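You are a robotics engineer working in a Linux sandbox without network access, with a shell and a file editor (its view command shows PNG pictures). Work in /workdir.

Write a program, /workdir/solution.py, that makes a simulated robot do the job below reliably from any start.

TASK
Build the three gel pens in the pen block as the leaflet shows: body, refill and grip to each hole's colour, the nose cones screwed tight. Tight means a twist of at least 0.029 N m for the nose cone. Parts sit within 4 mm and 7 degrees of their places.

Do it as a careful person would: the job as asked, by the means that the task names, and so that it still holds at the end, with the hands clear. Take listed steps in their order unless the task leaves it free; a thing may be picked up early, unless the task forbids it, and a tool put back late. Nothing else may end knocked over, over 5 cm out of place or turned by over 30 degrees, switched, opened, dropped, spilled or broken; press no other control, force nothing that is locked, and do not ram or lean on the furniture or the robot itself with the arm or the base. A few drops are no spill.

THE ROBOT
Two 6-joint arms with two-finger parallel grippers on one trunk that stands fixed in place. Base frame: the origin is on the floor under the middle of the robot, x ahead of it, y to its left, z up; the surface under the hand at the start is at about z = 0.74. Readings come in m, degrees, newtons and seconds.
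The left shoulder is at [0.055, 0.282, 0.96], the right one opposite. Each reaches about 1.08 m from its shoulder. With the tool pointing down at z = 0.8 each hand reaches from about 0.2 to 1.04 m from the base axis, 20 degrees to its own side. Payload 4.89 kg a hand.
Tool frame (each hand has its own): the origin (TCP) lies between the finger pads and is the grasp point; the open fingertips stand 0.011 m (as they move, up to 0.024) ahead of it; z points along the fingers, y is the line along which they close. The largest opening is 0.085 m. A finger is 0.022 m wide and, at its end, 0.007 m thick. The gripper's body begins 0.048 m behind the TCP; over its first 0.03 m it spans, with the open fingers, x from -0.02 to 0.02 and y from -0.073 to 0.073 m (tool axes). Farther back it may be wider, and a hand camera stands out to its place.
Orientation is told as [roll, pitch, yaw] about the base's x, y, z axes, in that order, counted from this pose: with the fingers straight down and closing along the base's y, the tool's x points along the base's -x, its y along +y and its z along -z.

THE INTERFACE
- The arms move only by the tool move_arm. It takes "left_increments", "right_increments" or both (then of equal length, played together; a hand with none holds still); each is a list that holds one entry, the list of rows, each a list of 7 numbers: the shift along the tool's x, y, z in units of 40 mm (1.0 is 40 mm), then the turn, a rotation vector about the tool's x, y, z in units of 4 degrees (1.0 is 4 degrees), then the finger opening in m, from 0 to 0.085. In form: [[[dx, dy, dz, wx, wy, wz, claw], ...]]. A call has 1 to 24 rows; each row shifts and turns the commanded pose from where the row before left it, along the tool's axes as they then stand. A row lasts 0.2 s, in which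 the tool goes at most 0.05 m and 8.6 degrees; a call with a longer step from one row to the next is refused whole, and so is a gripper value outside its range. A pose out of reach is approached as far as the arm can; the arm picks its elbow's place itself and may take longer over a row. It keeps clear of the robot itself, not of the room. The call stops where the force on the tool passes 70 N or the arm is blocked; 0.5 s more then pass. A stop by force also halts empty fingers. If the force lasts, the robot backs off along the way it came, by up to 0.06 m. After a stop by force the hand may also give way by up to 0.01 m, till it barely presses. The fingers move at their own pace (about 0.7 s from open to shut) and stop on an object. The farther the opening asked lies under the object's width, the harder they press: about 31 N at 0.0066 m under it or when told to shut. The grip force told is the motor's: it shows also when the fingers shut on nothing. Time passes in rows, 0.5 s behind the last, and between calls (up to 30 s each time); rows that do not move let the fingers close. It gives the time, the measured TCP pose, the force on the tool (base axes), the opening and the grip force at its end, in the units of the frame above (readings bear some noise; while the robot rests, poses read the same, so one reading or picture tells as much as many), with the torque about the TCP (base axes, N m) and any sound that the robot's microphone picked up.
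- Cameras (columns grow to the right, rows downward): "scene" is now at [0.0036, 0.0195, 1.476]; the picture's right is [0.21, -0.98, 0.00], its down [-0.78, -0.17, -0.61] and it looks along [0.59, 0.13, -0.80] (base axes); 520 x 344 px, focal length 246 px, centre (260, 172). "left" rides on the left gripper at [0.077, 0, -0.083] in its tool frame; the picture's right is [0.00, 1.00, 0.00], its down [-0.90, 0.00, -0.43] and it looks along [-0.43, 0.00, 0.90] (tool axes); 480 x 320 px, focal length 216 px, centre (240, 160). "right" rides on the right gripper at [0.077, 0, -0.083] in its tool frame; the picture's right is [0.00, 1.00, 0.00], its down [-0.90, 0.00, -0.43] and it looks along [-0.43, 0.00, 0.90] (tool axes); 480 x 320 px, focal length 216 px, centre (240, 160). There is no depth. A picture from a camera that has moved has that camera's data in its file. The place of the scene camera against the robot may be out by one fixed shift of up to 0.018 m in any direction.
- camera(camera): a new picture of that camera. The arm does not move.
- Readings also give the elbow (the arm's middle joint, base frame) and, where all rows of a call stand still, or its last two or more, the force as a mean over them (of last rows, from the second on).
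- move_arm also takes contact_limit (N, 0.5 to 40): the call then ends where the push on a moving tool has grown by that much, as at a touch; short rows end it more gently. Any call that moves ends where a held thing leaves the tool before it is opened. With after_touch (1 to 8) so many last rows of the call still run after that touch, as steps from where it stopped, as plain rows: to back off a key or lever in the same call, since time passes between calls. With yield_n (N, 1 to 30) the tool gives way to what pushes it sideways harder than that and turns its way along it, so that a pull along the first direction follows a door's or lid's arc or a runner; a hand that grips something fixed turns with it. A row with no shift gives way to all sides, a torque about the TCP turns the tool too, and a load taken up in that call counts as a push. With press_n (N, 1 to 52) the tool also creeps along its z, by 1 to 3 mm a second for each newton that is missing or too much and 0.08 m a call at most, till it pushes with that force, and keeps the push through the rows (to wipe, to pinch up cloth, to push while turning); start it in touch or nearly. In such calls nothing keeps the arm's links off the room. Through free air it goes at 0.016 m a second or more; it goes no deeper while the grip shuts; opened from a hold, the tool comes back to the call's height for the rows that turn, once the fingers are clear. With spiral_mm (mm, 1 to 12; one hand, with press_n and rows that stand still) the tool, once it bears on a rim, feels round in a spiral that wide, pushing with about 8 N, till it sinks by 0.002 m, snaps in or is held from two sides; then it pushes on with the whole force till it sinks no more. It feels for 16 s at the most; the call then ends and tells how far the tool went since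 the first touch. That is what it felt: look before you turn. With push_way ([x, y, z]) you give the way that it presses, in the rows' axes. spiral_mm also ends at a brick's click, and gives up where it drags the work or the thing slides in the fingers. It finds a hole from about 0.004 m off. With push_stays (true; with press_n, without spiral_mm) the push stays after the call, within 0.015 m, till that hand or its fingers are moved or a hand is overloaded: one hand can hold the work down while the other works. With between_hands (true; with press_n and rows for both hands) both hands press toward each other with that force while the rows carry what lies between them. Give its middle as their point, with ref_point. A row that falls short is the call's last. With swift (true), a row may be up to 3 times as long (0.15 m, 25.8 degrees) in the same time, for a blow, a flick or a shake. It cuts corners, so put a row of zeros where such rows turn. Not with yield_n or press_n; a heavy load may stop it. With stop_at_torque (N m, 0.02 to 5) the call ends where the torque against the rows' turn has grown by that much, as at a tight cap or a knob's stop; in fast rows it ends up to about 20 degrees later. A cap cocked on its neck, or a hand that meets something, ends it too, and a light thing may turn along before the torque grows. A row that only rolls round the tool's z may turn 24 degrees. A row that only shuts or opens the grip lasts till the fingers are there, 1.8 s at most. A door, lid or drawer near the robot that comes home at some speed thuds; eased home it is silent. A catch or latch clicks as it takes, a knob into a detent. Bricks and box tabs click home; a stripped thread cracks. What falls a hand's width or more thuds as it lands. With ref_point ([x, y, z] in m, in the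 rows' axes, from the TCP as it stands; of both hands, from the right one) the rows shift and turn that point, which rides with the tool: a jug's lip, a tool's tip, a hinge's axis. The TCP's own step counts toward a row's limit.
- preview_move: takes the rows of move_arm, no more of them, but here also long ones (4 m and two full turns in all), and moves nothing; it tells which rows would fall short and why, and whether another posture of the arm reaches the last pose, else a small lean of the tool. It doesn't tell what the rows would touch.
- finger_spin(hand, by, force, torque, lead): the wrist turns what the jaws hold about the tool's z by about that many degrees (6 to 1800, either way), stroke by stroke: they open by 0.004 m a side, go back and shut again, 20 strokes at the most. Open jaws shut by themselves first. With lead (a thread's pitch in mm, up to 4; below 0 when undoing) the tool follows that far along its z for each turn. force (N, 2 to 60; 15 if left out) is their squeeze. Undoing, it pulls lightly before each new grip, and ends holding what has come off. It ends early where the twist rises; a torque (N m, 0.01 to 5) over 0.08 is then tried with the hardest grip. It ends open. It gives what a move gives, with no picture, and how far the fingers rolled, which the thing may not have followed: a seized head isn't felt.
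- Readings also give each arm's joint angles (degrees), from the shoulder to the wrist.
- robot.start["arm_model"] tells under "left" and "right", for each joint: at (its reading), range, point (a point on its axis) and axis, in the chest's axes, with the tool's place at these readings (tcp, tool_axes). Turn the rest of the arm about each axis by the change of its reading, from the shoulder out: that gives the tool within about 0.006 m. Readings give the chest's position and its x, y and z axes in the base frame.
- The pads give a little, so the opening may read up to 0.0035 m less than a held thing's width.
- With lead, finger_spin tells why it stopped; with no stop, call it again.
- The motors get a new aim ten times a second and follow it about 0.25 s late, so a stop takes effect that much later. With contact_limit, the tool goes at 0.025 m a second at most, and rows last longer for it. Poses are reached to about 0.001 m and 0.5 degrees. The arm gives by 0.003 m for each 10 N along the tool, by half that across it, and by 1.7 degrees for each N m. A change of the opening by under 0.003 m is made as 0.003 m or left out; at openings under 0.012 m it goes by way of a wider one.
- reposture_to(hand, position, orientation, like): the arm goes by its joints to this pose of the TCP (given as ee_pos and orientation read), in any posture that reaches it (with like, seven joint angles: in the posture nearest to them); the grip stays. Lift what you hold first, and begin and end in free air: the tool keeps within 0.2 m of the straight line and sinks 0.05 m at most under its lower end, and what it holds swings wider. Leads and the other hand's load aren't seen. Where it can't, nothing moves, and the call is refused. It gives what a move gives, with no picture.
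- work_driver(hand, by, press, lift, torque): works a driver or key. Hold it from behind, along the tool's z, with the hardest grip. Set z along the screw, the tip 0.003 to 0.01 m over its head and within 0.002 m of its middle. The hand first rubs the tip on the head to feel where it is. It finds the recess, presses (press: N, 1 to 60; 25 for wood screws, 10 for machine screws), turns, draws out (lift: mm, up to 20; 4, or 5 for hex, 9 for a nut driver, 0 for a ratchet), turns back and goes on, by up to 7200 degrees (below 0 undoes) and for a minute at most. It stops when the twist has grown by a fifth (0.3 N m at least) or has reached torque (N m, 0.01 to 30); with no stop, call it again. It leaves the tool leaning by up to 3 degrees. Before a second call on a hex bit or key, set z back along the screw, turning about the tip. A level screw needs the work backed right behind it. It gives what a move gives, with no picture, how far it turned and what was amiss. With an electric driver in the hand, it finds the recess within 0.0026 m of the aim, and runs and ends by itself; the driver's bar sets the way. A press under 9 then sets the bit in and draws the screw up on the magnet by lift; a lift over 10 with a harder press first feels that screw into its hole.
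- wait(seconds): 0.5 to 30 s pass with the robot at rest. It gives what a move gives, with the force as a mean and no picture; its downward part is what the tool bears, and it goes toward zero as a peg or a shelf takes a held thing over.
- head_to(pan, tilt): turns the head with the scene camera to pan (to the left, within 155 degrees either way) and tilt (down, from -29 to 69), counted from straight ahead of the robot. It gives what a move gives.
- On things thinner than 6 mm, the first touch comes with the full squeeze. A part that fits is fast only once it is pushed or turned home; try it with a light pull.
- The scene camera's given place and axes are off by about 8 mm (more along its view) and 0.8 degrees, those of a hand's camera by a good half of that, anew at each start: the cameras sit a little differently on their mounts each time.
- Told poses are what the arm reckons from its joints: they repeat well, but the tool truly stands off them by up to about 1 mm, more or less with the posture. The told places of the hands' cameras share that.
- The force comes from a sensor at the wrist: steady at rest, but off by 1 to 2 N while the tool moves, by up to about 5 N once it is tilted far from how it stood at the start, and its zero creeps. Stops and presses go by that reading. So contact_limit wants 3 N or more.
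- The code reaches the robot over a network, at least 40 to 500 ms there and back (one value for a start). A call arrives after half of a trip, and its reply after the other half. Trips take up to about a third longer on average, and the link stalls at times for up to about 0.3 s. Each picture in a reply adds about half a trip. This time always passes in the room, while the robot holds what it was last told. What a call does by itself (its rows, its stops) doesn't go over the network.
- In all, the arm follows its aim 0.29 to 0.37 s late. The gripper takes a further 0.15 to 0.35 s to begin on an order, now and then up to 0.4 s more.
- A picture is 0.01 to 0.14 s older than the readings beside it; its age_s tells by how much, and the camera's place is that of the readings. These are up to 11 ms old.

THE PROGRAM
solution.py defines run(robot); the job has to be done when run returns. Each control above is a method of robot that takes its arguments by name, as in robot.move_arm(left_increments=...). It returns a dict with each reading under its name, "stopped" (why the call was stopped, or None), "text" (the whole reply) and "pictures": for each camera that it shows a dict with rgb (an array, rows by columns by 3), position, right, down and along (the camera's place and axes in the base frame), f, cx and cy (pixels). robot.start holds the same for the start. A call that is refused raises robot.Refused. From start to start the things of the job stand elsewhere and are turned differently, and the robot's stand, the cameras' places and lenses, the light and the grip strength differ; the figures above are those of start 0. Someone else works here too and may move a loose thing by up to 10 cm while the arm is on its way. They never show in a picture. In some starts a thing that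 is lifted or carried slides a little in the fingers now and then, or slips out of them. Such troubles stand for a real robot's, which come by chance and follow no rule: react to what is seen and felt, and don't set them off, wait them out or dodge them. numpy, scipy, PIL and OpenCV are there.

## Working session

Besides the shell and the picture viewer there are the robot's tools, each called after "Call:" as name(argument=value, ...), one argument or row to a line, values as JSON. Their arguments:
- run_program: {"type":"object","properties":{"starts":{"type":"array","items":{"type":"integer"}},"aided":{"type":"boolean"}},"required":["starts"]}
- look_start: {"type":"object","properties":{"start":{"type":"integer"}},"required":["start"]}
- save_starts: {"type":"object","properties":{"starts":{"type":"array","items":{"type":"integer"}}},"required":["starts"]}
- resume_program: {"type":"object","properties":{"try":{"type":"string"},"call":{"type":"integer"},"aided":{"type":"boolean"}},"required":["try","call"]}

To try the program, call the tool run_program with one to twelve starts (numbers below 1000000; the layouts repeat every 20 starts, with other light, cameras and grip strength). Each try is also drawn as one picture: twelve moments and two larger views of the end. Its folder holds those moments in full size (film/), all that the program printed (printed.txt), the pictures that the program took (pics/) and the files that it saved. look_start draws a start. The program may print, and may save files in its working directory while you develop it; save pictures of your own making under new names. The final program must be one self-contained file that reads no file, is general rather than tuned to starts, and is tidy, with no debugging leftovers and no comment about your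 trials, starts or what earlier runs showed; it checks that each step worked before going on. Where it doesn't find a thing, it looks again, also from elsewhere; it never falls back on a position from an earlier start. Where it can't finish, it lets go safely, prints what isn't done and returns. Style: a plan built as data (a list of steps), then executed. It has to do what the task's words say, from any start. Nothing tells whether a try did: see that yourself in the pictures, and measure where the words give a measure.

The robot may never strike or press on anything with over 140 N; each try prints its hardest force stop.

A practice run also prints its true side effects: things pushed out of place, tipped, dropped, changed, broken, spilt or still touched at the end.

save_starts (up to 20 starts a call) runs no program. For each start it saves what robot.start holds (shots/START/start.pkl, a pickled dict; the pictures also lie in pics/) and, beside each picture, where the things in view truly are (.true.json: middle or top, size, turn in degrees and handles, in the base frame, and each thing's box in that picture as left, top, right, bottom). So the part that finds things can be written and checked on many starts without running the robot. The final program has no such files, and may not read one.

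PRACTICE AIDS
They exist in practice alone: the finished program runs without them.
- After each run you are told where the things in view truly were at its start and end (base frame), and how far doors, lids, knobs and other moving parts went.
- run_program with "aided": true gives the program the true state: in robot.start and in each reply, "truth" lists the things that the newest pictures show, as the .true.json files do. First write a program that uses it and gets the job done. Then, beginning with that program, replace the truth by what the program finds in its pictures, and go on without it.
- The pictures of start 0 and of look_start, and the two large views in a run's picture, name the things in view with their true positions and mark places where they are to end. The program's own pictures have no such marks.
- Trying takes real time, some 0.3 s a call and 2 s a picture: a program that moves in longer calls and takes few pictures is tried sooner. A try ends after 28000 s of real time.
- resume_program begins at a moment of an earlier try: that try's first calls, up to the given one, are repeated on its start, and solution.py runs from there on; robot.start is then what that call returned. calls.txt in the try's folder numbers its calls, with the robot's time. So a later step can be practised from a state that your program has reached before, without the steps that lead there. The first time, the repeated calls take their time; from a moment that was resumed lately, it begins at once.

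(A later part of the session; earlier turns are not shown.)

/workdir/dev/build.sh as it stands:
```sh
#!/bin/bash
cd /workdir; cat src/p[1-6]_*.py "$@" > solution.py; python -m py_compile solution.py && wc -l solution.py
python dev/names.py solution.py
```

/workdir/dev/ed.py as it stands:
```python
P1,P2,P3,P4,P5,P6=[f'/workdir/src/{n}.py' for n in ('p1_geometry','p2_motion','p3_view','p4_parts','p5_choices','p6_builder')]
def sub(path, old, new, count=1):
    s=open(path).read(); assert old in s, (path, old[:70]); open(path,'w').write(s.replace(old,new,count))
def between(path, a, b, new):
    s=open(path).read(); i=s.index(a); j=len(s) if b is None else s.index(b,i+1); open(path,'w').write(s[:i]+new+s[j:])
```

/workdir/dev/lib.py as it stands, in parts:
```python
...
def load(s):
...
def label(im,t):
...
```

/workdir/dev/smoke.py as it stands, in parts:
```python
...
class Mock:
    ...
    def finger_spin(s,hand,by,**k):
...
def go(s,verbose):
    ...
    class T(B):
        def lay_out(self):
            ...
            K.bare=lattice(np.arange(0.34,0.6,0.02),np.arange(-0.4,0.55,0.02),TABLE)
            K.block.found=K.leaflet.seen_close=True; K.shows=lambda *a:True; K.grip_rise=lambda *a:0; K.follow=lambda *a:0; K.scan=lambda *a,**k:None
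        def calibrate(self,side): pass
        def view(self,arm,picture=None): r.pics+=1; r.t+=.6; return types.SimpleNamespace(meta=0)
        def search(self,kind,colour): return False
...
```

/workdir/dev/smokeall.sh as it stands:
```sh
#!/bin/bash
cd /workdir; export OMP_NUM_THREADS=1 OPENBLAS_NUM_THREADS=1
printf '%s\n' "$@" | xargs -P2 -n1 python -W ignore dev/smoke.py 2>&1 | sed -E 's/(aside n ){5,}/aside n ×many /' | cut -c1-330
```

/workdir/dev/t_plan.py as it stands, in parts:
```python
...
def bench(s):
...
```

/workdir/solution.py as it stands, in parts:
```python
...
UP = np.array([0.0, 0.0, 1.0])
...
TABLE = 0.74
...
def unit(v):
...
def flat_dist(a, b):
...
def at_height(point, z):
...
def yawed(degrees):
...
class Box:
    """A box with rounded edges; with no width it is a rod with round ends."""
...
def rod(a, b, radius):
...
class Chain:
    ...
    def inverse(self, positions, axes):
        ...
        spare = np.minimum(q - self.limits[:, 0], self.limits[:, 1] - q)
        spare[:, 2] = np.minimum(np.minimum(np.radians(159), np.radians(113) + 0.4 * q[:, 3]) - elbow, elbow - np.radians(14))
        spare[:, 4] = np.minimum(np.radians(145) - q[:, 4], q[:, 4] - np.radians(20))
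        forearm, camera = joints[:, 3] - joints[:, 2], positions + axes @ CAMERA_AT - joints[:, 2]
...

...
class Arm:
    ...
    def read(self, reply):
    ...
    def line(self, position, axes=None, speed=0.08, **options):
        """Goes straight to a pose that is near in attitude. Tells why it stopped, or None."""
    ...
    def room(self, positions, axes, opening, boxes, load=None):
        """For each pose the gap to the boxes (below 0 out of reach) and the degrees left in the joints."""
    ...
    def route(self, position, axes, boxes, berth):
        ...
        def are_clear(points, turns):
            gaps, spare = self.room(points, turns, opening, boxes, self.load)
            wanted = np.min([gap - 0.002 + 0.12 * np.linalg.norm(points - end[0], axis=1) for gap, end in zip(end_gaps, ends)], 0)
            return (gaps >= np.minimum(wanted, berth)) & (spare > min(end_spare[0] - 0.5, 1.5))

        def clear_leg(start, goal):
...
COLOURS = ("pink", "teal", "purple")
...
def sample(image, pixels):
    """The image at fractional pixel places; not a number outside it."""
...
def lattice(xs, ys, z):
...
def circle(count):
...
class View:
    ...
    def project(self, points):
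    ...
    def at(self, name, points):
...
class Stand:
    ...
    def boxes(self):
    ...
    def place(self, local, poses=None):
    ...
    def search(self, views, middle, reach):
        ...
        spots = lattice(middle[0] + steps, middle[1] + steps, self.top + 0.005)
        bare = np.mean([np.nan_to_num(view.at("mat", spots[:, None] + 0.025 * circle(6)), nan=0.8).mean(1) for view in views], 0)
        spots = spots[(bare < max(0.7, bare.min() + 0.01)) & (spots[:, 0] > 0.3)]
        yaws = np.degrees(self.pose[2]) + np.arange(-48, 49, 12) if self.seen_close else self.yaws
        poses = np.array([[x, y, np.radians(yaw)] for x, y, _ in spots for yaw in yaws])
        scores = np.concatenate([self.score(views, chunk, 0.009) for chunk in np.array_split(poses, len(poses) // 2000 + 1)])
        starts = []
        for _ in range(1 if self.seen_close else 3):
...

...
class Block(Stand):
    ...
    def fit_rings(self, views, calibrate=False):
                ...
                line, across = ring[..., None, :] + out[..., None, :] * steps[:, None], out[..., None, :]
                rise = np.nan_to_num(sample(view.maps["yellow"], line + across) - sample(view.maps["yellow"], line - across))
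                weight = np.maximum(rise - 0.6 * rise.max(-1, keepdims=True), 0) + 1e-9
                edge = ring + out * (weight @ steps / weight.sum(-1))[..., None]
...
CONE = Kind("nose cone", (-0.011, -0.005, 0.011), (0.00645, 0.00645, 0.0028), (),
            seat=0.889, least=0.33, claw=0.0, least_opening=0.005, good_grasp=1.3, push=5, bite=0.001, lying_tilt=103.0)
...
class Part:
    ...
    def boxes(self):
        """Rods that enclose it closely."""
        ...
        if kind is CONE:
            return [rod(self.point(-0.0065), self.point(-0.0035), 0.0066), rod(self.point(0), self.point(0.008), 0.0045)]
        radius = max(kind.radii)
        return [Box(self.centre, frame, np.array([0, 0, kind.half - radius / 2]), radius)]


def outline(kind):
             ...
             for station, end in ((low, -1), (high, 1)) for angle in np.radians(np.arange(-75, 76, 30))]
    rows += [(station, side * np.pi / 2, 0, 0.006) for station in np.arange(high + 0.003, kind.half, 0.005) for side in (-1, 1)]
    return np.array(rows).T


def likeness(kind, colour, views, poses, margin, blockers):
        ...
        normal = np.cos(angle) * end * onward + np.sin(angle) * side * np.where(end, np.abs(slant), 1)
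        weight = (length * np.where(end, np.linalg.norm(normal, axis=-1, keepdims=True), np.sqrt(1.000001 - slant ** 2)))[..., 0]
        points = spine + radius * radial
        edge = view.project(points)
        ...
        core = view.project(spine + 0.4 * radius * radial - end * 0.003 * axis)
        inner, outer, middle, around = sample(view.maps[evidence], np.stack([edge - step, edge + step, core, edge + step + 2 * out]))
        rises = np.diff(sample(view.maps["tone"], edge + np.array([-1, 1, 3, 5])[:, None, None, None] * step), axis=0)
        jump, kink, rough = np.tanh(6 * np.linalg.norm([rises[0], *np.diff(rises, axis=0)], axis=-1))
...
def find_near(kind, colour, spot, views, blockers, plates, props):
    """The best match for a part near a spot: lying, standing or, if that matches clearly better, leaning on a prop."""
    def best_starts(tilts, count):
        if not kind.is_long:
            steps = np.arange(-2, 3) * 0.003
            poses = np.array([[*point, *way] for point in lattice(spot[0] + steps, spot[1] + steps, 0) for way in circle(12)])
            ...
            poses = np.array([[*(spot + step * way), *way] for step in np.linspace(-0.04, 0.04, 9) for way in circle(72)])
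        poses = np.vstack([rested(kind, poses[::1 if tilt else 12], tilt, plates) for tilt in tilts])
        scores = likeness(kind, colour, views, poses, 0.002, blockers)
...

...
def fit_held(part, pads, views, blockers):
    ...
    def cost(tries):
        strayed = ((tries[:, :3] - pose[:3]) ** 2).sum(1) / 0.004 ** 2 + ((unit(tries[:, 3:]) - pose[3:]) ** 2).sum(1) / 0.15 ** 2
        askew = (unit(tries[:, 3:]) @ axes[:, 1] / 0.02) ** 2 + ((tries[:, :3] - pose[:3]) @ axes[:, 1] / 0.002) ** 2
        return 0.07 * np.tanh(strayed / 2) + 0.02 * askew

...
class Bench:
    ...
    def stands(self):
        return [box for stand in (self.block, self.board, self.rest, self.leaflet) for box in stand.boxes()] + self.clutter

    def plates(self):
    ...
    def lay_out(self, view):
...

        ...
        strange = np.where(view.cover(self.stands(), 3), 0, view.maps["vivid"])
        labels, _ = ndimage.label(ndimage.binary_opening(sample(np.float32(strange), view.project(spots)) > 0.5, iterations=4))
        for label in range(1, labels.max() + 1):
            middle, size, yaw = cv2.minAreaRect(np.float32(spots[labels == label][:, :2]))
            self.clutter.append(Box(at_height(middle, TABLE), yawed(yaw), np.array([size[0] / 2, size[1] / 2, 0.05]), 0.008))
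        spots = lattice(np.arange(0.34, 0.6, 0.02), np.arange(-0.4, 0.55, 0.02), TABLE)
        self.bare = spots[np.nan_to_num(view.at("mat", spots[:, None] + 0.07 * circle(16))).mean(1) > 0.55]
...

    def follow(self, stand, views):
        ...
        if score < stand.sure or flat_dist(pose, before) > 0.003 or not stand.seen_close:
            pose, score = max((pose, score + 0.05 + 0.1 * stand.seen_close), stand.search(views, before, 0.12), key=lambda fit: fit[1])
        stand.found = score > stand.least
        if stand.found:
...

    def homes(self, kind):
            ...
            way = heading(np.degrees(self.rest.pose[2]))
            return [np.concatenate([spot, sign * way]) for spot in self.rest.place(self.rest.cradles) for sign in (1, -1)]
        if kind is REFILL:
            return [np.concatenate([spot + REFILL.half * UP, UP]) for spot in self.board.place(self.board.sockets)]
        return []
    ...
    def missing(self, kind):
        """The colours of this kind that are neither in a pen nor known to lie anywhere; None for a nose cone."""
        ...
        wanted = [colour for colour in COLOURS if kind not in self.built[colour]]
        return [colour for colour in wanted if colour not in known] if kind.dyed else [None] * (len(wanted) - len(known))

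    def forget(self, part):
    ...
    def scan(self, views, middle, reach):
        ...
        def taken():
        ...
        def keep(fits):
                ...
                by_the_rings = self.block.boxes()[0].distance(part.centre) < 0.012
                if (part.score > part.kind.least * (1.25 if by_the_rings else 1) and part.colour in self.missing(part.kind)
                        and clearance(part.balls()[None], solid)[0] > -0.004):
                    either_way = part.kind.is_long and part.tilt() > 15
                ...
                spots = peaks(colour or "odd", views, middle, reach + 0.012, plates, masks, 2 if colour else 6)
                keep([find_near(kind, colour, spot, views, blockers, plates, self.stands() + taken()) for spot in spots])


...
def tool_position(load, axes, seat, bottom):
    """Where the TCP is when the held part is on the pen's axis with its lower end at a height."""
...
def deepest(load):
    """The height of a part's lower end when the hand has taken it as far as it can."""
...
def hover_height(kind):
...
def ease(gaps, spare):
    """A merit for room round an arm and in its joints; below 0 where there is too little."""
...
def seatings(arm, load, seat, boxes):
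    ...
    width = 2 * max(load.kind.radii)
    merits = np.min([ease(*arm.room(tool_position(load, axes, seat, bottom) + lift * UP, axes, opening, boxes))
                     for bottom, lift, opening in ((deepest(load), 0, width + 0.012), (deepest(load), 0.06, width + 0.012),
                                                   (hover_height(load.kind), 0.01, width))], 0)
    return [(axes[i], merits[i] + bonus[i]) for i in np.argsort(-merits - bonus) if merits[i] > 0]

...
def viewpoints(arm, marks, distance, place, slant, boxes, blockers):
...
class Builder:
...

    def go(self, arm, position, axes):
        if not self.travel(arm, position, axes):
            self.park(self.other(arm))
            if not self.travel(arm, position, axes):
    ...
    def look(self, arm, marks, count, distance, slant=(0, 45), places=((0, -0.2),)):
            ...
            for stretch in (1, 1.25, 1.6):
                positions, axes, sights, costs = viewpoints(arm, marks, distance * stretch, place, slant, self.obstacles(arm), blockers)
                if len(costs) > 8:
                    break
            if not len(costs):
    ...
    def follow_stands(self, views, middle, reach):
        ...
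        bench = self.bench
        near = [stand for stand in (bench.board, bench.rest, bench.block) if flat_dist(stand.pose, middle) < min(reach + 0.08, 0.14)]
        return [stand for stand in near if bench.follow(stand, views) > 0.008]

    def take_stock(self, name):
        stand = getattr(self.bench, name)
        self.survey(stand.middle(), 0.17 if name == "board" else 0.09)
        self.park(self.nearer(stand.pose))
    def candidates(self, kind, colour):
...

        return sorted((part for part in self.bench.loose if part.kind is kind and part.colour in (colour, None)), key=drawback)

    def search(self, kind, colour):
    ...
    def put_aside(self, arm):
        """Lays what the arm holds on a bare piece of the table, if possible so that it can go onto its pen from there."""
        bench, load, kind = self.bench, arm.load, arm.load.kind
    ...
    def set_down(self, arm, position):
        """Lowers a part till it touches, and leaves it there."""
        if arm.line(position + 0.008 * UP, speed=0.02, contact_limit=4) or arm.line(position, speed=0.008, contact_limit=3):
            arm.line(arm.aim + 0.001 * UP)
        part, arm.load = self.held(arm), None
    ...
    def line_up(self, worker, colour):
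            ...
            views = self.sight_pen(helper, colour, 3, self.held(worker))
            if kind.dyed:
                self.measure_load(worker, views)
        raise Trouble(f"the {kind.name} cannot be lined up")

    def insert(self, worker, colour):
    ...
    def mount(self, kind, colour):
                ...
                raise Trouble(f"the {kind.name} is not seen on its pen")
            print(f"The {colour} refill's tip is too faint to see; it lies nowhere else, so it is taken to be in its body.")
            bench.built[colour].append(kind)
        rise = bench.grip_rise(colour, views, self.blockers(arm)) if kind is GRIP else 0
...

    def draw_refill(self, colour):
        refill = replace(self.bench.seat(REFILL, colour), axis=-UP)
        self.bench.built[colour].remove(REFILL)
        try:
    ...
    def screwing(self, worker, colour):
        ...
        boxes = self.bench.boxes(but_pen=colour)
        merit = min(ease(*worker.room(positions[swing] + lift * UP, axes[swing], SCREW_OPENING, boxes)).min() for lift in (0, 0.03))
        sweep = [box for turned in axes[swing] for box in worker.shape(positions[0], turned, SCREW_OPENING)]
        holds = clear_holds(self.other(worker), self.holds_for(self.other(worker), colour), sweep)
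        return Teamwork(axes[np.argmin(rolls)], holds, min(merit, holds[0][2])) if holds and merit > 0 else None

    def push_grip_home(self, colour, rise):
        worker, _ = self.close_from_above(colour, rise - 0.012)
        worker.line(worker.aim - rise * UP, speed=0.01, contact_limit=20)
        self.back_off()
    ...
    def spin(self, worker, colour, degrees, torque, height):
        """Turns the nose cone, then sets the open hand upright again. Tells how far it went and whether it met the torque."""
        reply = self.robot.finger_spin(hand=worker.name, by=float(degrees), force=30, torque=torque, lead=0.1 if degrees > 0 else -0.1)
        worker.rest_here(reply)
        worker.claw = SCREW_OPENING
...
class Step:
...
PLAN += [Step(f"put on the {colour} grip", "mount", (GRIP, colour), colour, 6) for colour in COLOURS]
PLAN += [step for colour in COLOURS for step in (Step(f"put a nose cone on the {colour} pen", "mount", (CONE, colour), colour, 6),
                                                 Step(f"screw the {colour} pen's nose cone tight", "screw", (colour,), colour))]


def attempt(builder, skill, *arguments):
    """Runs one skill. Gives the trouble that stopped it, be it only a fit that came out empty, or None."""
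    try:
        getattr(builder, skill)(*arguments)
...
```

```bash
cd /workdir; export OMP_NUM_THREADS=1 OPENBLAS_NUM_THREADS=1; sed -i 's/K.shows=lambda \*a:True;/K.shows=lambda *a:True; K.refill_inverted=lambda *a:False;/' dev/smoke.py; cp -r src /tmp/src_before; python3 - <<'E'
exec(open('/workdir/dev/ed.py').read())
sub(P1,'''        spare[:, 2] = np.minimum(np.minimum(np.radians(159), np.radians(113) + 0.4 * q[:, 3]) - elbow, elbow - np.radians(14))
''','''        folded = np.minimum(np.radians(159), np.radians(113) + 0.4 * q[:, 3])
        spare[:, 2] = np.minimum(folded - elbow, elbow - np.radians(14))
''')
sub(P2,'''            wanted = np.min([gap - 0.002 + 0.12 * np.linalg.norm(points - end[0], axis=1) for gap, end in zip(end_gaps, ends)], 0)
''','''            wanted = np.min([gap - 0.002 + 0.12 * np.linalg.norm(points - end[0], axis=1)
                             for gap, end in zip(end_gaps, ends)], 0)
''')
sub(P3,'''        bare = np.mean([np.nan_to_num(view.at("mat", spots[:, None] + 0.025 * circle(6)), nan=0.8).mean(1) for view in views], 0)
''','''        around = spots[:, None] + 0.025 * circle(6)
        bare = np.mean([np.nan_to_num(view.at("mat", around), nan=0.8).mean(1) for view in views], 0)
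''')
sub(P3,'''        scores = np.concatenate([self.score(views, chunk, 0.009) for chunk in np.array_split(poses, len(poses) // 2000 + 1)])
''','''        chunks = np.array_split(poses, len(poses) // 2000 + 1)
        scores = np.concatenate([self.score(views, chunk, 0.009) for chunk in chunks])
''')
sub(P3,'''                rise = np.nan_to_num(sample(view.maps["yellow"], line + across) - sample(view.maps["yellow"], line - across))
''','''                yellow = view.maps["yellow"]
                rise = np.nan_to_num(sample(yellow, line + across) - sample(yellow, line - across))
''')
sub(P4,'''            return [rod(self.point(-0.0065), self.point(-0.0035), 0.0066), rod(self.point(0), self.point(0.008), 0.0045)]
''','''            return [rod(self.point(-0.0065), self.point(-0.0035), 0.0066),
                    rod(self.point(0), self.point(0.008), 0.0045)]
''')
sub(P4,'''    rows += [(station, side * np.pi / 2, 0, 0.006) for station in np.arange(high + 0.003, kind.half, 0.005) for side in (-1, 1)]
''','''    rows += [(station, side * np.pi / 2, 0, 0.006)
             for station in np.arange(high + 0.003, kind.half, 0.005) for side in (-1, 1)]
''')
sub(P4,'''        weight = (length * np.where(end, np.linalg.norm(normal, axis=-1, keepdims=True), np.sqrt(1.000001 - slant ** 2)))[..., 0]
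''','''        shortening = np.where(end, np.linalg.norm(normal, axis=-1, keepdims=True), np.sqrt(1.000001 - slant ** 2))
        weight = (length * shortening)[..., 0]
''')
sub(P4,'''        inner, outer, middle, around = sample(view.maps[evidence], np.stack([edge - step, edge + step, core, edge + step + 2 * out]))
''','''        probes = np.stack([edge - step, edge + step, core, edge + step + 2 * out])
        inner, outer, middle, around = sample(view.maps[evidence], probes)
''')
between(P4,'''        if not kind.is_long:
            steps = np.arange(-2, 3)''','''        poses = np.vstack([rested''','''        if kind.is_long:
            poses = np.array([[*(spot + step * way), *way]
                              for step in np.linspace(-0.04, 0.04, 9) for way in circle(72)])
        else:
            steps = np.arange(-2, 3) * 0.003
            poses = np.array([[*point, *way]
                              for point in lattice(spot[0] + steps, spot[1] + steps, 0) for way in circle(12)])
''')
sub(P4,'''        strayed = ((tries[:, :3] - pose[:3]) ** 2).sum(1) / 0.004 ** 2 + ((unit(tries[:, 3:]) - pose[3:]) ** 2).sum(1) / 0.15 ** 2
        askew = (unit(tries[:, 3:]) @ axes[:, 1] / 0.02) ** 2 + ((tries[:, :3] - pose[:3]) @ axes[:, 1] / 0.002) ** 2
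''','''        shifts, ways = tries[:, :3] - pose[:3], unit(tries[:, 3:])
        strayed = ((shifts / 0.004) ** 2 + ((ways - pose[3:]) / 0.15) ** 2).sum(1)
        askew = (ways @ axes[:, 1] / 0.02) ** 2 + (shifts @ axes[:, 1] / 0.002) ** 2
''')
sub(P4,'''        return [box for stand in (self.block, self.board, self.rest, self.leaflet) for box in stand.boxes()] + self.clutter
''','''        stands = self.block, self.board, self.rest, self.leaflet
        return [box for stand in stands for box in stand.boxes()] + self.clutter
''')
sub(P4,'''        labels, _ = ndimage.label(ndimage.binary_opening(sample(np.float32(strange), view.project(spots)) > 0.5, iterations=4))
''','''        heaps = ndimage.binary_opening(sample(np.float32(strange), view.project(spots)) > 0.5, iterations=4)
        labels, _ = ndimage.label(heaps)
''')
sub(P4,'''            self.clutter.append(Box(at_height(middle, TABLE), yawed(yaw), np.array([size[0] / 2, size[1] / 2, 0.05]), 0.008))
''','''            self.clutter.append(Box(at_height(middle, TABLE), yawed(yaw), np.array([*size, 0.1]) / 2, 0.008))
''')
sub(P4,'''            pose, score = max((pose, score + 0.05 + 0.1 * stand.seen_close), stand.search(views, before, 0.12), key=lambda fit: fit[1])
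''','''            nearby = pose, score + 0.05 + 0.1 * stand.seen_close
            pose, score = max(nearby, stand.search(views, before, 0.12), key=lambda fit: fit[1])
''')
sub(P4,'''            return [np.concatenate([spot, sign * way]) for spot in self.rest.place(self.rest.cradles) for sign in (1, -1)]
''','''            return [np.concatenate([spot, sign * way])
                    for spot in self.rest.place(self.rest.cradles) for sign in (1, -1)]
''')
sub(P4,'''        return [colour for colour in wanted if colour not in known] if kind.dyed else [None] * (len(wanted) - len(known))
''','''        if kind.dyed:
            return [colour for colour in wanted if colour not in known]
        return [None] * (len(wanted) - len(known))
''')
sub(P4,'''                if (part.score > part.kind.least * (1.25 if by_the_rings else 1) and part.colour in self.missing(part.kind)
''','''                least = part.kind.least * (1.25 if by_the_rings else 1)
                if (part.score > least and part.colour in self.missing(part.kind)
''')
sub(P4,'''                keep([find_near(kind, colour, spot, views, blockers, plates, self.stands() + taken()) for spot in spots])
''','''                props = self.stands() + taken()
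                keep([find_near(kind, colour, spot, views, blockers, plates, props) for spot in spots])
''')
between(P5,'''    merits = np.min([ease(*arm.room(tool_position(load, axes, seat, bottom)''','''    return [(axes[i], merits[i] + bonus[i])''','''    stages = ((deepest(load), 0, width + 0.012), (deepest(load), 0.06, width + 0.012),
              (hover_height(load.kind), 0.01, width))
    merits = np.min([ease(*arm.room(tool_position(load, axes, seat, bottom) + lift * UP, axes, opening, boxes))
                     for bottom, lift, opening in stages], 0)
''')
sub(P6,'''                positions, axes, sights, costs = viewpoints(arm, marks, distance * stretch, place, slant, self.obstacles(arm), blockers)
''','''                positions, axes, sights, costs = viewpoints(
                    arm, marks, distance * stretch, place, slant, self.obstacles(arm), blockers)
''')
sub(P6,'''        near = [stand for stand in (bench.board, bench.rest, bench.block) if flat_dist(stand.pose, middle) < min(reach + 0.08, 0.14)]
''','''        near = [stand for stand in (bench.board, bench.rest, bench.block)
                if flat_dist(stand.pose, middle) < min(reach + 0.08, 0.14)]
''')
sub(P6,'''        return sorted((part for part in self.bench.loose if part.kind is kind and part.colour in (colour, None)), key=drawback)
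''','''        fitting = [part for part in self.bench.loose if part.kind is kind and part.colour in (colour, None)]
        return sorted(fitting, key=drawback)
''')
sub(P6,'''"""Lays what the arm holds on a bare piece of the table, if possible so that it can go onto its pen from there."""''','''"""Lays what the arm holds on the bare table, if possible so that it can go onto its pen from there."""''')
sub(P6,'''        if arm.line(position + 0.008 * UP, speed=0.02, contact_limit=4) or arm.line(position, speed=0.008, contact_limit=3):
''','''        if (arm.line(position + 0.008 * UP, speed=0.02, contact_limit=4)
                or arm.line(position, speed=0.008, contact_limit=3)):
''')
sub(P6,'''            print(f"The {colour} refill's tip is too faint to see; it lies nowhere else, so it is taken to be in its body.")
''','''            print(f"The {colour} refill's tip is too faint to see; as it lies nowhere else, it must be in its body.")
''')
sub(P6,'''        merit = min(ease(*worker.room(positions[swing] + lift * UP, axes[swing], SCREW_OPENING, boxes)).min() for lift in (0, 0.03))
''','''        merit = min(ease(*worker.room(positions[swing] + lift * UP, axes[swing], SCREW_OPENING, boxes)).min()
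                    for lift in (0, 0.03))
''')
sub(P6,'''"""Turns the nose cone, then sets the open hand upright again. Tells how far it went and whether it met the torque."""''','''"""Turns the nose cone, then sets the open hand upright. Tells how far it went and whether it met the torque."""''')
sub(P6,'''        reply = self.robot.finger_spin(hand=worker.name, by=float(degrees), force=30, torque=torque, lead=0.1 if degrees > 0 else -0.1)
''','''        lead = 0.1 if degrees > 0 else -0.1
        reply = self.robot.finger_spin(hand=worker.name, by=float(degrees), force=30, torque=torque, lead=lead)
''')
between(P6,'''PLAN += [step for colour in COLOURS''','''

def attempt''','''PLAN += [step for colour in COLOURS
         for step in (Step(f"put a nose cone on the {colour} pen", "mount", (CONE, colour), colour, 6),
                      Step(f"screw the {colour} pen's nose cone tight", "screw", (colour,), colour))]
''')
sub(P6,'''    def draw_refill(self, colour):
''','''    def draw_refill(self, colour):
        """Draws a refill that stands on its tip out of its body, and lays it on the table."""
''')
sub(P6,'''    def push_grip_home(self, colour, rise):
''','''    def push_grip_home(self, colour, rise):
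        """Takes hold of a grip that sits too high and slides it down onto the body's shoulder."""
''')
sub(P6,'''    def go(self, arm, position, axes):
''','''    def go(self, arm, position, axes):
        """Goes to a pose, if need be after the other arm has made way."""
''')
sub(P6,'''    def take_stock(self, name):
''','''    def take_stock(self, name):
        """Looks over one stand and the parts on and round it."""
''')
E
dev/build.sh; awk 'length>120{print FILENAME":"FNR": "$0}' src/*.py; dev/smokeall.sh 20 21; grep -nE '#' solution.py | cut -c1-150
```

```text
2116 solution.py
unused: []
21 t 2014 calls 593 pics 139 cpu 136 aside n aside n aside n | All three pens are built.
20 t 2057 calls 594 pics 133 cpu 152 aside n aside n | All three pens are built.
24:# ---------------------------------------------------------------- geometry
152:# ---------------------------------------------------------------- the hand and the arm
204:        # At zero readings the upper arm, the forearm and the first wrist link lie in one known plane.
431:# ---------------------------------------------------------------- pictures
543:# ---------------------------------------------------------------- the things that stand on the table
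559:        self.seen_close = False     # whether a hand's camera has ever measured it
560:        self.found = False          # whether the last look for it succeeded
760:# ---------------------------------------------------------------- the parts
768:    dyed: tuple         # the stations between which it has the pen's colour
769:    seat: float         # the height of its middle in the finished pen
770:    least: float        # the least likeness at which it counts as seen
771:    claw: float         # the opening to ask for when gripping it
773:    good_grasp: float   # the merit below which it is first moved to the bare table
774:    push: float         # the force with which it is pressed home
775:    bite: float         # how far it must have gone in before it may be let go
1051:# ---------------------------------------------------------------- what is known of the table
1053:ROOM = [slab((-1, -2, 0), (2, 2, TABLE)),                       # the table
1054:        slab((-0.3, -0.5, 0), (0.185, 0.5, 0.81)),              # the plate that carries the arms
1055:        slab((-0.3, -0.12, 0), (0.02, 0.12, 1.1)), rod((-0.01, 0, 1.1), (-0.01, 0, 1.5), 0.08),     # trunk and head
1056:        slab((1.08, -2, 0), (2, 2, 2)), slab((-1, 0.85, 0), (2, 2, 2))]                             # walls
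1212:# ---------------------------------------------------------------- choosing poses
1215:# Per kind: the stations at which the pads may end below, the span that they can grip, and a full grip's length.
1247:    if part.lies_flat():    # the pads' lowest corner passes the axis only as far as the ground allows
1447:# ---------------------------------------------------------------- the work
1451:TWIST = 0.075       # N m at the wrist, well over the 0.029 that counts as tight
1467:    # ---- moving and looking
1552:    # ---- finding things
1659:    # ---- picking up and putting down
1695:        beyond = 0.004 * part.lies_flat() * UP      # beside a thin thing the fingertips feel for the ground
1774:    # ---- at the block
1952:                self.bench.built[colour].append(REFILL)     # the next look at the pen tells whether it is still there
2057:# ---------------------------------------------------------------- the plan
2064:    pen: str = None     # the steps of one pen depend on each other; all depend on those of no pen
2114:    undone = work_through(builder, undone)      # what was in the way may be gone by now
```

Call:
run_program(
  starts=[100,101,102,103,104,105,106,107,108,109],
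)

```text
start 100: the program ran to its end; ended at 2449 s after 809 calls; force stops 0; side effects: none; picture: runs/032_start100/film.png
truly, at the start (base frame, m): pen block middle [0.488, 0.163, 0.761], turned -112.0 degrees; gel pen body middle [0.537, 0.38, 0.766], turned -162.0 degrees; gel refill middle [0.608, -0.149, 0.808], turned 94.0 degrees; pen grip middle [0.603, -0.022, 0.754], turned 124.0 degrees; gel pen body middle [0.579, 0.394, 0.766], turned -162.0 degrees; pen grip middle [0.574, -0.059, 0.764], turned 90.0 degrees; gel pen body middle [0.494, 0.367, 0.766], turned -162.0 degrees; gel refill middle [0.605, -0.104, 0.808], turned 94.0 degrees; pen grip middle [0.56, -0.199, 0.746], turned -11.0 degrees; nose cone middle [0.526, -0.037, 0.755], turned 128.0 degrees; nose cone middle [0.573, -0.123, 0.755], turned -53.0 degrees; folded purple t-shirt middle [0.73, -0.329, 0.771], turned -89.0 degrees; folded purple t-shirt middle [0.74, -0.325, 0.75], turned -91.0 degrees; gel pen leaflet middle [0.779, 0.237, 0.873], turned -101.0 degrees; pen rest middle [0.536, 0.38, 0.752], turned -72.0 degrees; pen parts board middle [0.555, -0.108, 0.76], turned -86.0 degrees
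truly, at the end (base frame, m): pen block middle [0.488, 0.162, 0.761], turned -112.0 degrees; gel pen body middle [0.51, 0.213, 0.818], turned 106.0 degrees; pen grip middle [0.509, 0.212, 0.864], turned 29.0 degrees; gel pen body middle [0.488, 0.161, 0.818], turned 105.0 degrees; pen grip middle [0.488, 0.161, 0.864], turned -75.0 degrees; gel pen body middle [0.468, 0.111, 0.818], turned 90.0 degrees; pen grip middle [0.468, 0.111, 0.864], turned -170.0 degrees; nose cone middle [0.488, 0.161, 0.889], turned -154.0 degrees; nose cone middle [0.51, 0.213, 0.889], turned -21.0 degrees; nose cone middle [0.468, 0.111, 0.889], turned 127.0 degrees; pen rest middle [0.536, 0.38, 0.752], turned -72.0 degrees
put a nose cone on the teal pen: the fingers met something on the way to the nose cone
All three pens are built.

start 101: the program ran to its end; ended at 366 s after 151 calls; force stops 0; side effects: none; picture: runs/032_start101/film.png
truly, at the start (base frame, m): pen block middle [0.545, 0.144, 0.761], turned -125.0 degrees; gel pen body middle [0.541, 0.402, 0.766], turned -153.0 degrees; gel refill middle [0.596, -0.126, 0.808], turned 94.0 degrees; pen grip middle [0.629, -0.085, 0.754], turned 114.0 degrees; gel pen body middle [0.582, 0.422, 0.766], turned -153.0 degrees; gel refill middle [0.591, -0.036, 0.808], turned 94.0 degrees; pen grip middle [0.529, -0.138, 0.764], turned 141.0 degrees; gel pen body middle [0.501, 0.382, 0.766], turned -153.0 degrees; gel refill middle [0.593, -0.081, 0.808], turned 94.0 degrees; pen grip middle [0.564, -0.089, 0.764], turned 124.0 degrees; nose cone middle [0.562, -0.132, 0.755], turned -15.0 degrees; nose cone middle [0.537, -0.024, 0.755], turned -25.0 degrees; nose cone middle [0.497, -0.017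, 0.755], turned -105.0 degrees; gel pen leaflet middle [0.771, 0.131, 0.873], turned -93.0 degrees; pen parts board middle [0.543, -0.084, 0.76], turned -86.0 degrees; pen rest middle [0.541, 0.402, 0.752], turned -63.0 degrees
truly, at the end (base frame, m): pen block middle [0.545, 0.144, 0.761], turned -125.0 degrees; gel pen body middle [0.541, 0.402, 0.766], turned -153.0 degrees; gel refill middle [0.596, -0.126, 0.808], turned 94.0 degrees; pen grip middle [0.629, -0.085, 0.754], turned 114.0 degrees; gel pen body middle [0.582, 0.422, 0.766], turned -153.0 degrees; gel refill middle [0.591, -0.036, 0.808], turned 94.0 degrees; pen grip middle [0.529, -0.138, 0.764], turned 141.0 degrees; gel pen body middle [0.501, 0.382, 0.766], turned -153.0 degrees; gel refill middle [0.593, -0.081, 0.808], turned 94.0 degrees; pen grip middle [0.564, -0.089, 0.764], turned 124.0 degrees; nose cone middle [0.562, -0.132, 0.755], turned -15.0 degrees; nose cone middle [0.537, -0.024, 0.755], turned -25.0 degrees; nose cone middle [0.497, -0.017, 0.755], turned -105.0 degrees; pen rest middle [0.541, 0.402, 0.752], turned -63.0 degrees
set the right camera true: the pictures of the block do not agree
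set the right camera true: the pictures of the block do not agree
set the right camera true: the pictures of the block do not agree
set the right camera true: the pictures of the block do not agree
set the right camera true: the pictures of the block do not agree
set the right camera true: the pictures of the block do not agree
Not done: set the right camera true; look over the parts board; look over the pen rest; put in the pink body; put in the teal body; put in the purple body; put in the pink refill; put in the teal refill; put in the purple refill; put on the pink grip; put on the teal grip; put on the purple grip; put a nose cone on the pink pen; screw the pink pen's nose cone tight; put a nose cone on the teal pen; screw the teal pen's nose cone tight; put a nose cone on the purple pen; screw the purple pen's nose cone tight

start 102: the program ran to its end; ended at 2319 s after 779 calls; force stops 0; side effects: none; picture: runs/032_start102/film.png
truly, at the start (base frame, m): pen block middle [0.529, 0.193, 0.761], turned 117.0 degrees; gel pen body middle [0.534, 0.408, 0.766], turned -176.0 degrees; gel refill middle [0.599, -0.074, 0.808], turned 92.0 degrees; pen grip middle [0.629, -0.095, 0.754], turned 164.0 degrees; gel pen body middle [0.579, 0.411, 0.766], turned -176.0 degrees; gel refill middle [0.596, 0.015, 0.808], turned 92.0 degrees; pen grip middle [0.573, 0.03, 0.764], turned -97.0 degrees; gel pen body middle [0.489, 0.406, 0.766], turned -176.0 degrees; gel refill middle [0.597, -0.03, 0.808], turned 92.0 degrees; pen grip middle [0.564, -0.001, 0.764], turned -78.0 degrees; nose cone middle [0.524, -0.119, 0.745], turned -29.0 degrees; nose cone middle [0.513, -0.008, 0.755], turned 31.0 degrees; nose cone middle [0.465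, -0.023, 0.745], turned 97.0 degrees; pen parts board middle [0.547, -0.031, 0.76], turned -88.0 degrees; folded purple t-shirt middle [0.73, -0.28, 0.771], turned -89.0 degrees; pen rest middle [0.534, 0.409, 0.752], turned -86.0 degrees
truly, at the end (base frame, m): pen block middle [0.529, 0.194, 0.761], turned 117.0 degrees; gel pen body middle [0.553, 0.145, 0.818], turned 2.0 degrees; pen grip middle [0.553, 0.145, 0.864], turned -113.0 degrees; gel pen body middle [0.529, 0.194, 0.818], turned -117.0 degrees; pen grip middle [0.528, 0.194, 0.864], turned -153.0 degrees; gel pen body middle [0.504, 0.243, 0.818], turned -111.0 degrees; pen grip middle [0.504, 0.242, 0.864], turned 34.0 degrees; nose cone middle [0.504, 0.243, 0.889], turned 62.0 degrees; nose cone middle [0.553, 0.145, 0.889], turned 101.0 degrees; nose cone middle [0.529, 0.194, 0.889], turned 70.0 degrees; pen rest middle [0.534, 0.409, 0.752], turned -86.0 degrees
put a nose cone on the pink pen: the fingers closed beside the nose cone
put a nose cone on the purple pen: the nose cone slipped out of the right hand
All three pens are built.

start 103: the program ran to its end; ended at 2226 s after 737 calls; force stops 0; side effects: none; picture: runs/032_start103/film.png
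truly, at the start (base frame, m): pen block middle [0.587, 0.152, 0.761], turned -175.0 degrees; gel pen body middle [0.564, 0.37, 0.766], turned -167.0 degrees; gel refill middle [0.662, -0.09, 0.808], turned 101.0 degrees; pen grip middle [0.554, -0.1, 0.762], turned 71.0 degrees; gel pen body middle [0.608, 0.381, 0.766], turned -167.0 degrees; gel refill middle [0.644, -0.002, 0.808], turned 101.0 degrees; pen grip middle [0.537, -0.043, 0.764], turned -67.0 degrees; gel pen body middle [0.52, 0.36, 0.766], turned -167.0 degrees; gel refill middle [0.653, -0.046, 0.808], turned 101.0 degrees; pen grip middle [0.682, -0.041, 0.754], turned 129.0 degrees; nose cone middle [0.587, 0.068, 0.745], turned -155.0 degrees; nose cone middle [0.609, -0.071, 0.755], turned -38.0 degrees; nose cone middle [0.514, -0.016, 0.745], turned 101.0 degrees; gel pen leaflet middle [0.833, 0.179, 0.873], turned -87.0 degrees; pen parts board middle [0.604, -0.056, 0.76], turned -79.0 degrees; pen rest middle [0.564, 0.37, 0.752], turned -77.0 degrees
truly, at the end (base frame, m): pen block middle [0.587, 0.152, 0.761], turned -176.0 degrees; gel pen body middle [0.642, 0.156, 0.818], turned -34.0 degrees; pen grip middle [0.642, 0.156, 0.864], turned -129.0 degrees; gel pen body middle [0.587, 0.152, 0.818], turned 5.0 degrees; pen grip middle [0.587, 0.152, 0.864], turned -62.0 degrees; gel pen body middle [0.532, 0.147, 0.818], turned -17.0 degrees; pen grip middle [0.532, 0.147, 0.864], turned 127.0 degrees; nose cone middle [0.642, 0.156, 0.889], turned -16.0 degrees; nose cone middle [0.532, 0.147, 0.889], turned 104.0 degrees; nose cone middle [0.587, 0.152, 0.889], turned 128.0 degrees; pen rest middle [0.565, 0.371, 0.752], turned -77.0 degrees
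All three pens are built.

start 104: the program ran to its end; ended at 2382 s after 796 calls; force stops 0; side effects: none; picture: runs/032_start104/film.png
truly, at the start (base frame, m): pen block middle [0.584, 0.187, 0.761], turned -178.0 degrees; gel pen body middle [0.535, 0.378, 0.766], turned -160.0 degrees; gel refill middle [0.671, -0.125, 0.808], turned 97.0 degrees; pen grip middle [0.625, -0.054, 0.764], turned -155.0 degrees; gel pen body middle [0.577, 0.393, 0.766], turned -160.0 degrees; gel refill middle [0.659, -0.036, 0.808], turned 97.0 degrees; pen grip middle [0.613, -0.002, 0.754], turned -140.0 degrees; gel pen body middle [0.492, 0.362, 0.766], turned -160.0 degrees; gel refill middle [0.665, -0.08, 0.808], turned 97.0 degrees; pen grip middle [0.521, -0.056, 0.754], turned 69.0 degrees; nose cone middle [0.582, -0.085, 0.755], turned -7.0 degrees; nose cone middle [0.718, -0.164, 0.745], turned -11.0 degrees; nose cone middle [0.562, 0.007, 0.745], turned -100.0 degrees; pen rest middle [0.534, 0.378, 0.752], turned -70.0 degrees; pen parts board middle [0.615, -0.087, 0.76], turned -83.0 degrees; gel pen leaflet middle [0.866, 0.083, 0.873], turned -81.0 degrees
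truly, at the end (base frame, m): pen block middle [0.584, 0.187, 0.761], turned -178.0 degrees; gel pen body middle [0.638, 0.19, 0.818], turned -115.0 degrees; pen grip middle [0.638, 0.19, 0.864], turned -144.0 degrees; gel pen body middle [0.584, 0.187, 0.818], turned 18.0 degrees; pen grip middle [0.584, 0.187, 0.864], turned -61.0 degrees; gel pen body middle [0.529, 0.186, 0.818], turned -93.0 degrees; pen grip middle [0.529, 0.186, 0.864], turned 77.0 degrees; nose cone middle [0.529, 0.186, 0.889], turned 100.0 degrees; nose cone middle [0.638, 0.19, 0.889], turned 12.0 degrees; nose cone middle [0.584, 0.187, 0.889], turned 47.0 degrees; pen rest middle [0.534, 0.378, 0.752], turned -70.0 degrees
All three pens are built.

start 105: the program ran to its end; ended at 2259 s after 788 calls; force stops 0; side effects: none; picture: runs/032_start105/film.png
truly, at the start (base frame, m): pen block middle [0.535, 0.168, 0.761], turned 132.0 degrees; gel pen body middle [0.603, 0.4, 0.766], turned 162.0 degrees; gel refill middle [0.646, -0.142, 0.808], turned 84.0 degrees; pen grip middle [0.621, -0.11, 0.764], turned -129.0 degrees; gel pen body middle [0.646, 0.386, 0.766], turned 162.0 degrees; gel refill middle [0.656, -0.052, 0.808], turned 84.0 degrees; pen grip middle [0.532, -0.03, 0.754], turned -59.0 degrees; gel pen body middle [0.56, 0.414, 0.766], turned 162.0 degrees; gel refill middle [0.651, -0.097, 0.808], turned 84.0 degrees; pen grip middle [0.601, -0.018, 0.764], turned -51.0 degrees; nose cone middle [0.599, -0.077, 0.755], turned -33.0 degrees; nose cone middle [0.639, -0.208, 0.745], turned -130.0 degrees; nose cone middle [0.598, -0.177, 0.749], turned 165.0 degrees; folded purple t-shirt middle [0.78, -0.33, 0.771], turned -89.0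 degrees; folded purple t-shirt middle [0.79, -0.326, 0.75], turned -91.0 degrees; pen parts board middle [0.601, -0.092, 0.76], turned -96.0 degrees
truly, at the end (base frame, m): pen block middle [0.535, 0.168, 0.761], turned 132.0 degrees; gel pen body middle [0.572, 0.128, 0.818], turned 9.0 degrees; pen grip middle [0.571, 0.128, 0.864], turned -141.0 degrees; gel pen body middle [0.534, 0.169, 0.818], turned -117.0 degrees; pen grip middle [0.534, 0.169, 0.864], turned -50.0 degrees; gel pen body middle [0.497, 0.209, 0.818], turned -120.0 degrees; pen grip middle [0.497, 0.209, 0.864], turned -12.0 degrees; nose cone middle [0.497, 0.209, 0.889], turned 84.0 degrees; nose cone middle [0.572, 0.128, 0.889], turned 27.0 degrees; nose cone middle [0.534, 0.169, 0.889], turned 33.0 degrees; pen rest middle [0.604, 0.4, 0.752], turned -109.0 degrees
All three pens are built.

start 106: the program ran to its end; ended at 3242 s after 1085 calls; force stops 0; side effects: none; picture: runs/032_start106/film.png
truly, at the start (base frame, m): pen block middle [0.59, 0.144, 0.761], turned 76.0 degrees; gel pen body middle [0.54, 0.358, 0.766], turned 156.0 degrees; gel refill middle [0.602, -0.104, 0.808], turned 93.0 degrees; pen grip middle [0.517, 0.009, 0.764], turned -122.0 degrees; gel pen body middle [0.581, 0.34, 0.766], turned 156.0 degrees; gel refill middle [0.598, -0.014, 0.808], turned 93.0 degrees; pen grip middle [0.626, -0.07, 0.754], turned -35.0 degrees; gel pen body middle [0.499, 0.376, 0.766], turned 156.0 degrees; gel refill middle [0.6, -0.059, 0.808], turned 93.0 degrees; pen grip middle [0.498, -0.166, 0.746], turned -174.0 degrees; nose cone middle [0.624, -0.03, 0.75], turned 93.0 degrees; nose cone middle [0.457, -0.056, 0.745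], turned -20.0 degrees; nose cone middle [0.561, -0.144, 0.75], turned 155.0 degrees; pen rest middle [0.54, 0.359, 0.752], turned -114.0 degrees; gel pen leaflet middle [0.785, 0.059, 0.873], turned -96.0 degrees; folded purple t-shirt middle [0.73, -0.33, 0.771], turned -89.0 degrees
truly, at the end (base frame, m): pen block middle [0.59, 0.143, 0.761], turned 76.0 degrees; gel pen body middle [0.578, 0.089, 0.818], turned -7.0 degrees; pen grip middle [0.578, 0.09, 0.864], turned -81.0 degrees; gel pen body middle [0.59, 0.143, 0.818], turned -6.0 degrees; pen grip middle [0.59, 0.143, 0.864], turned 41.0 degrees; gel pen body middle [0.603, 0.196, 0.818], turned -122.0 degrees; pen grip middle [0.603, 0.196, 0.864], turned -140.0 degrees; nose cone middle [0.603, 0.196, 0.889], turned 75.0 degrees; nose cone middle [0.578, 0.089, 0.889], turned -95.0 degrees; nose cone middle [0.59, 0.143, 0.889], turned -167.0 degrees; pen rest middle [0.541, 0.358, 0.752], turned -114.0 degrees
put a nose cone on the purple pen: the nose cone keeps escaping a close look
put a nose cone on the purple pen: the nose cone keeps escaping a close look
All three pens are built.

start 107: the program ran to its end; ended at 2589 s after 777 calls; force stops 0; side effects: none; picture: runs/032_start107/film.png
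truly, at the start (base frame, m): pen block middle [0.647, 0.173, 0.761], turned 48.0 degrees; gel pen body middle [0.589, 0.384, 0.766], turned 171.0 degrees; gel refill middle [0.707, -0.093, 0.808], turned 85.0 degrees; pen grip middle [0.609, 0.061, 0.746], turned 173.0 degrees; gel pen body middle [0.633, 0.377, 0.766], turned 171.0 degrees; gel refill middle [0.715, -0.003, 0.808], turned 85.0 degrees; pen grip middle [0.623, -0.133, 0.746], turned -3.0 degrees; gel pen body middle [0.545, 0.392, 0.766], turned 171.0 degrees; gel refill middle [0.711, -0.048, 0.808], turned 85.0 degrees; pen grip middle [0.609, -0.072, 0.764], turned 0.0 degrees; nose cone middle [0.69, 0.016, 0.755], turned -169.0 degrees; nose cone middle [0.58, -0.046, 0.745], turned -136.0 degrees; nose cone middle [0.66, 0.04, 0.75], turned 175.0 degrees; pen rest middle [0.589, 0.385, 0.752], turned -99.0 degrees; pen parts board middle [0.661, -0.044, 0.76], turned -95.0 degrees; folded purple t-shirt middle [0.83, -0.28, 0.771], turned -89.0 degrees
truly, at the end (base frame, m): pen block middle [0.646, 0.174, 0.761], turned 47.0 degrees; gel pen body middle [0.609, 0.134, 0.818], turned -4.0 degrees; pen grip middle [0.608, 0.135, 0.864], turned 60.0 degrees; gel pen body middle [0.646, 0.174, 0.818], turned -114.0 degrees; pen grip middle [0.646, 0.174, 0.864], turned 102.0 degrees; gel pen body middle [0.684, 0.214, 0.818], turned -118.0 degrees; pen grip middle [0.684, 0.214, 0.864], turned 143.0 degrees; nose cone middle [0.646, 0.174, 0.889], turned 15.0 degrees; nose cone middle [0.684, 0.214, 0.889], turned 55.0 degrees; nose cone middle [0.609, 0.134, 0.889], turned 84.0 degrees; pen rest middle [0.589, 0.385, 0.752], turned -99.0 degrees
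All three pens are built.

start 108: the program ran to its end; ended at 2534 s after 818 calls; force stops 0; side effects: none; picture: runs/032_start108/film.png
truly, at the start (base frame, m): pen block middle [0.61, 0.132, 0.761], turned -131.0 degrees; gel pen body middle [0.602, 0.4, 0.766], turned -178.0 degrees; gel refill middle [0.648, -0.113, 0.808], turned 91.0 degrees; pen grip middle [0.68, -0.093, 0.754], turned -124.0 degrees; gel pen body middle [0.647, 0.402, 0.766], turned -178.0 degrees; gel refill middle [0.646, -0.023, 0.808], turned 91.0 degrees; pen grip middle [0.592, -0.141, 0.764], turned 158.0 degrees; gel pen body middle [0.557, 0.398, 0.766], turned -178.0 degrees; gel refill middle [0.647, -0.068, 0.808], turned 91.0 degrees; pen grip middle [0.672, 0.008, 0.754], turned -160.0 degrees; nose cone middle [0.628, 0.015, 0.745], turned -100.0 degrees; nose cone middle [0.508, -0.044, 0.745], turned 3.0 degrees; nose cone middle [0.524, 0.017, 0.745], turned -100.0 degrees; pen parts board middle [0.597, -0.069, 0.76], turned -89.0 degrees; pen rest middle [0.601, 0.4, 0.752], turned -88.0 degrees; folded purple t-shirt middle [0.78, -0.33, 0.771], turned -89.0 degrees
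truly, at the end (base frame, m): pen block middle [0.61, 0.131, 0.761], turned -130.0 degrees; gel pen body middle [0.646, 0.173, 0.818], turned -112.0 degrees; pen grip middle [0.645, 0.173, 0.864], turned -112.0 degrees; gel pen body middle [0.61, 0.131, 0.818], turned -3.0 degrees; pen grip middle [0.61, 0.131, 0.864], turned 151.0 degrees; gel pen body middle [0.575, 0.089, 0.818], turned -2.0 degrees; pen grip middle [0.575, 0.089, 0.864], turned -157.0 degrees; nose cone middle [0.575, 0.089, 0.889], turned 72.0 degrees; nose cone middle [0.646, 0.173, 0.889], turned 79.0 degrees; nose cone middle [0.61, 0.131, 0.889], turned -96.0 degrees; pen rest middle [0.602, 0.4, 0.752], turned -88.0 degrees
put a nose cone on the purple pen: the fingers closed beside the nose cone
All three pens are built.

start 109: the program ran to its end; ended at 2224 s after 758 calls; force stops 0; side effects: none; picture: runs/032_start109/film.png
truly, at the start (base frame, m): pen block middle [0.607, 0.14, 0.761], turned -168.0 degrees; gel pen body middle [0.625, 0.372, 0.766], turned -170.0 degrees; gel refill middle [0.716, -0.131, 0.808], turned 91.0 degrees; pen grip middle [0.576, -0.073, 0.746], turned -83.0 degrees; gel pen body middle [0.669, 0.379, 0.766], turned -170.0 degrees; gel refill middle [0.714, -0.041, 0.808], turned 91.0 degrees; pen grip middle [0.678, -0.119, 0.764], turned -102.0 degrees; gel pen body middle [0.581, 0.364, 0.766], turned -170.0 degrees; gel refill middle [0.715, -0.086, 0.808], turned 91.0 degrees; pen grip middle [0.742, -0.092, 0.754], turned -10.0 degrees; nose cone middle [0.659, -0.012, 0.755], turned 117.0 degrees; nose cone middle [0.733, -0.003, 0.745], turned 41.0 degrees; nose cone middle [0.631, -0.179, 0.745], turned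 45.0 degrees; pen parts board middle [0.665, -0.086, 0.76], turned -89.0 degrees; folded purple t-shirt middle [0.83, -0.33, 0.771], turned -89.0 degrees; folded purple t-shirt middle [0.84, -0.326, 0.75], turned -91.0 degrees
truly, at the end (base frame, m): pen block middle [0.606, 0.14, 0.761], turned -169.0 degrees; gel pen body middle [0.66, 0.151, 0.818], turned -32.0 degrees; pen grip middle [0.66, 0.151, 0.864], turned 4.0 degrees; gel pen body middle [0.606, 0.141, 0.818], turned -7.0 degrees; pen grip middle [0.606, 0.141, 0.864], turned -101.0 degrees; gel pen body middle [0.552, 0.129, 0.818], turned -7.0 degrees; pen grip middle [0.553, 0.129, 0.864], turned -5.0 degrees; nose cone middle [0.606, 0.141, 0.889], turned 135.0 degrees; nose cone middle [0.552, 0.129, 0.889], turned 95.0 degrees; nose cone middle [0.66, 0.151, 0.889], turned -113.0 degrees; pen rest middle [0.626, 0.372, 0.752], turned -80.0 degrees
All three pens are built.
```

```bash
cd /workdir; export OMP_NUM_THREADS=1 OPENBLAS_NUM_THREADS=1; cp solution.py /tmp/sol_032.py; python3 - <<'E'
from PIL import Image; import glob,os,numpy as np
fs=sorted(glob.glob('/workdir/runs/032_start101/pics/*.png'),key=lambda f:int(os.path.basename(f).split('_')[0]))
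print([os.path.basename(f)[:-4] for f in fs][:26])
sel=[f for f in fs if 'right' in f][:9]+[f for f in fs if 'left' in f][1:4]
ims=[np.array(Image.open(f).convert('RGB')) for f in sel]
Image.fromarray(np.vstack([np.hstack(ims[i:i+3]) for i in range(0,12,3)])).save('/workdir/view/look.png')
E
```

```text
['000_scene', '000_left', '000_right', '004_scene', '007_left', '009_left', '012_left', '015_left', '017_left', '020_left', '022_left', '026_left', '032_scene', '035_right', '037_right', '040_right', '042_right', '045_right', '047_right', '050_right', '054_right', '063_right', '065_right', '068_right', '070_right', '073_right']
```

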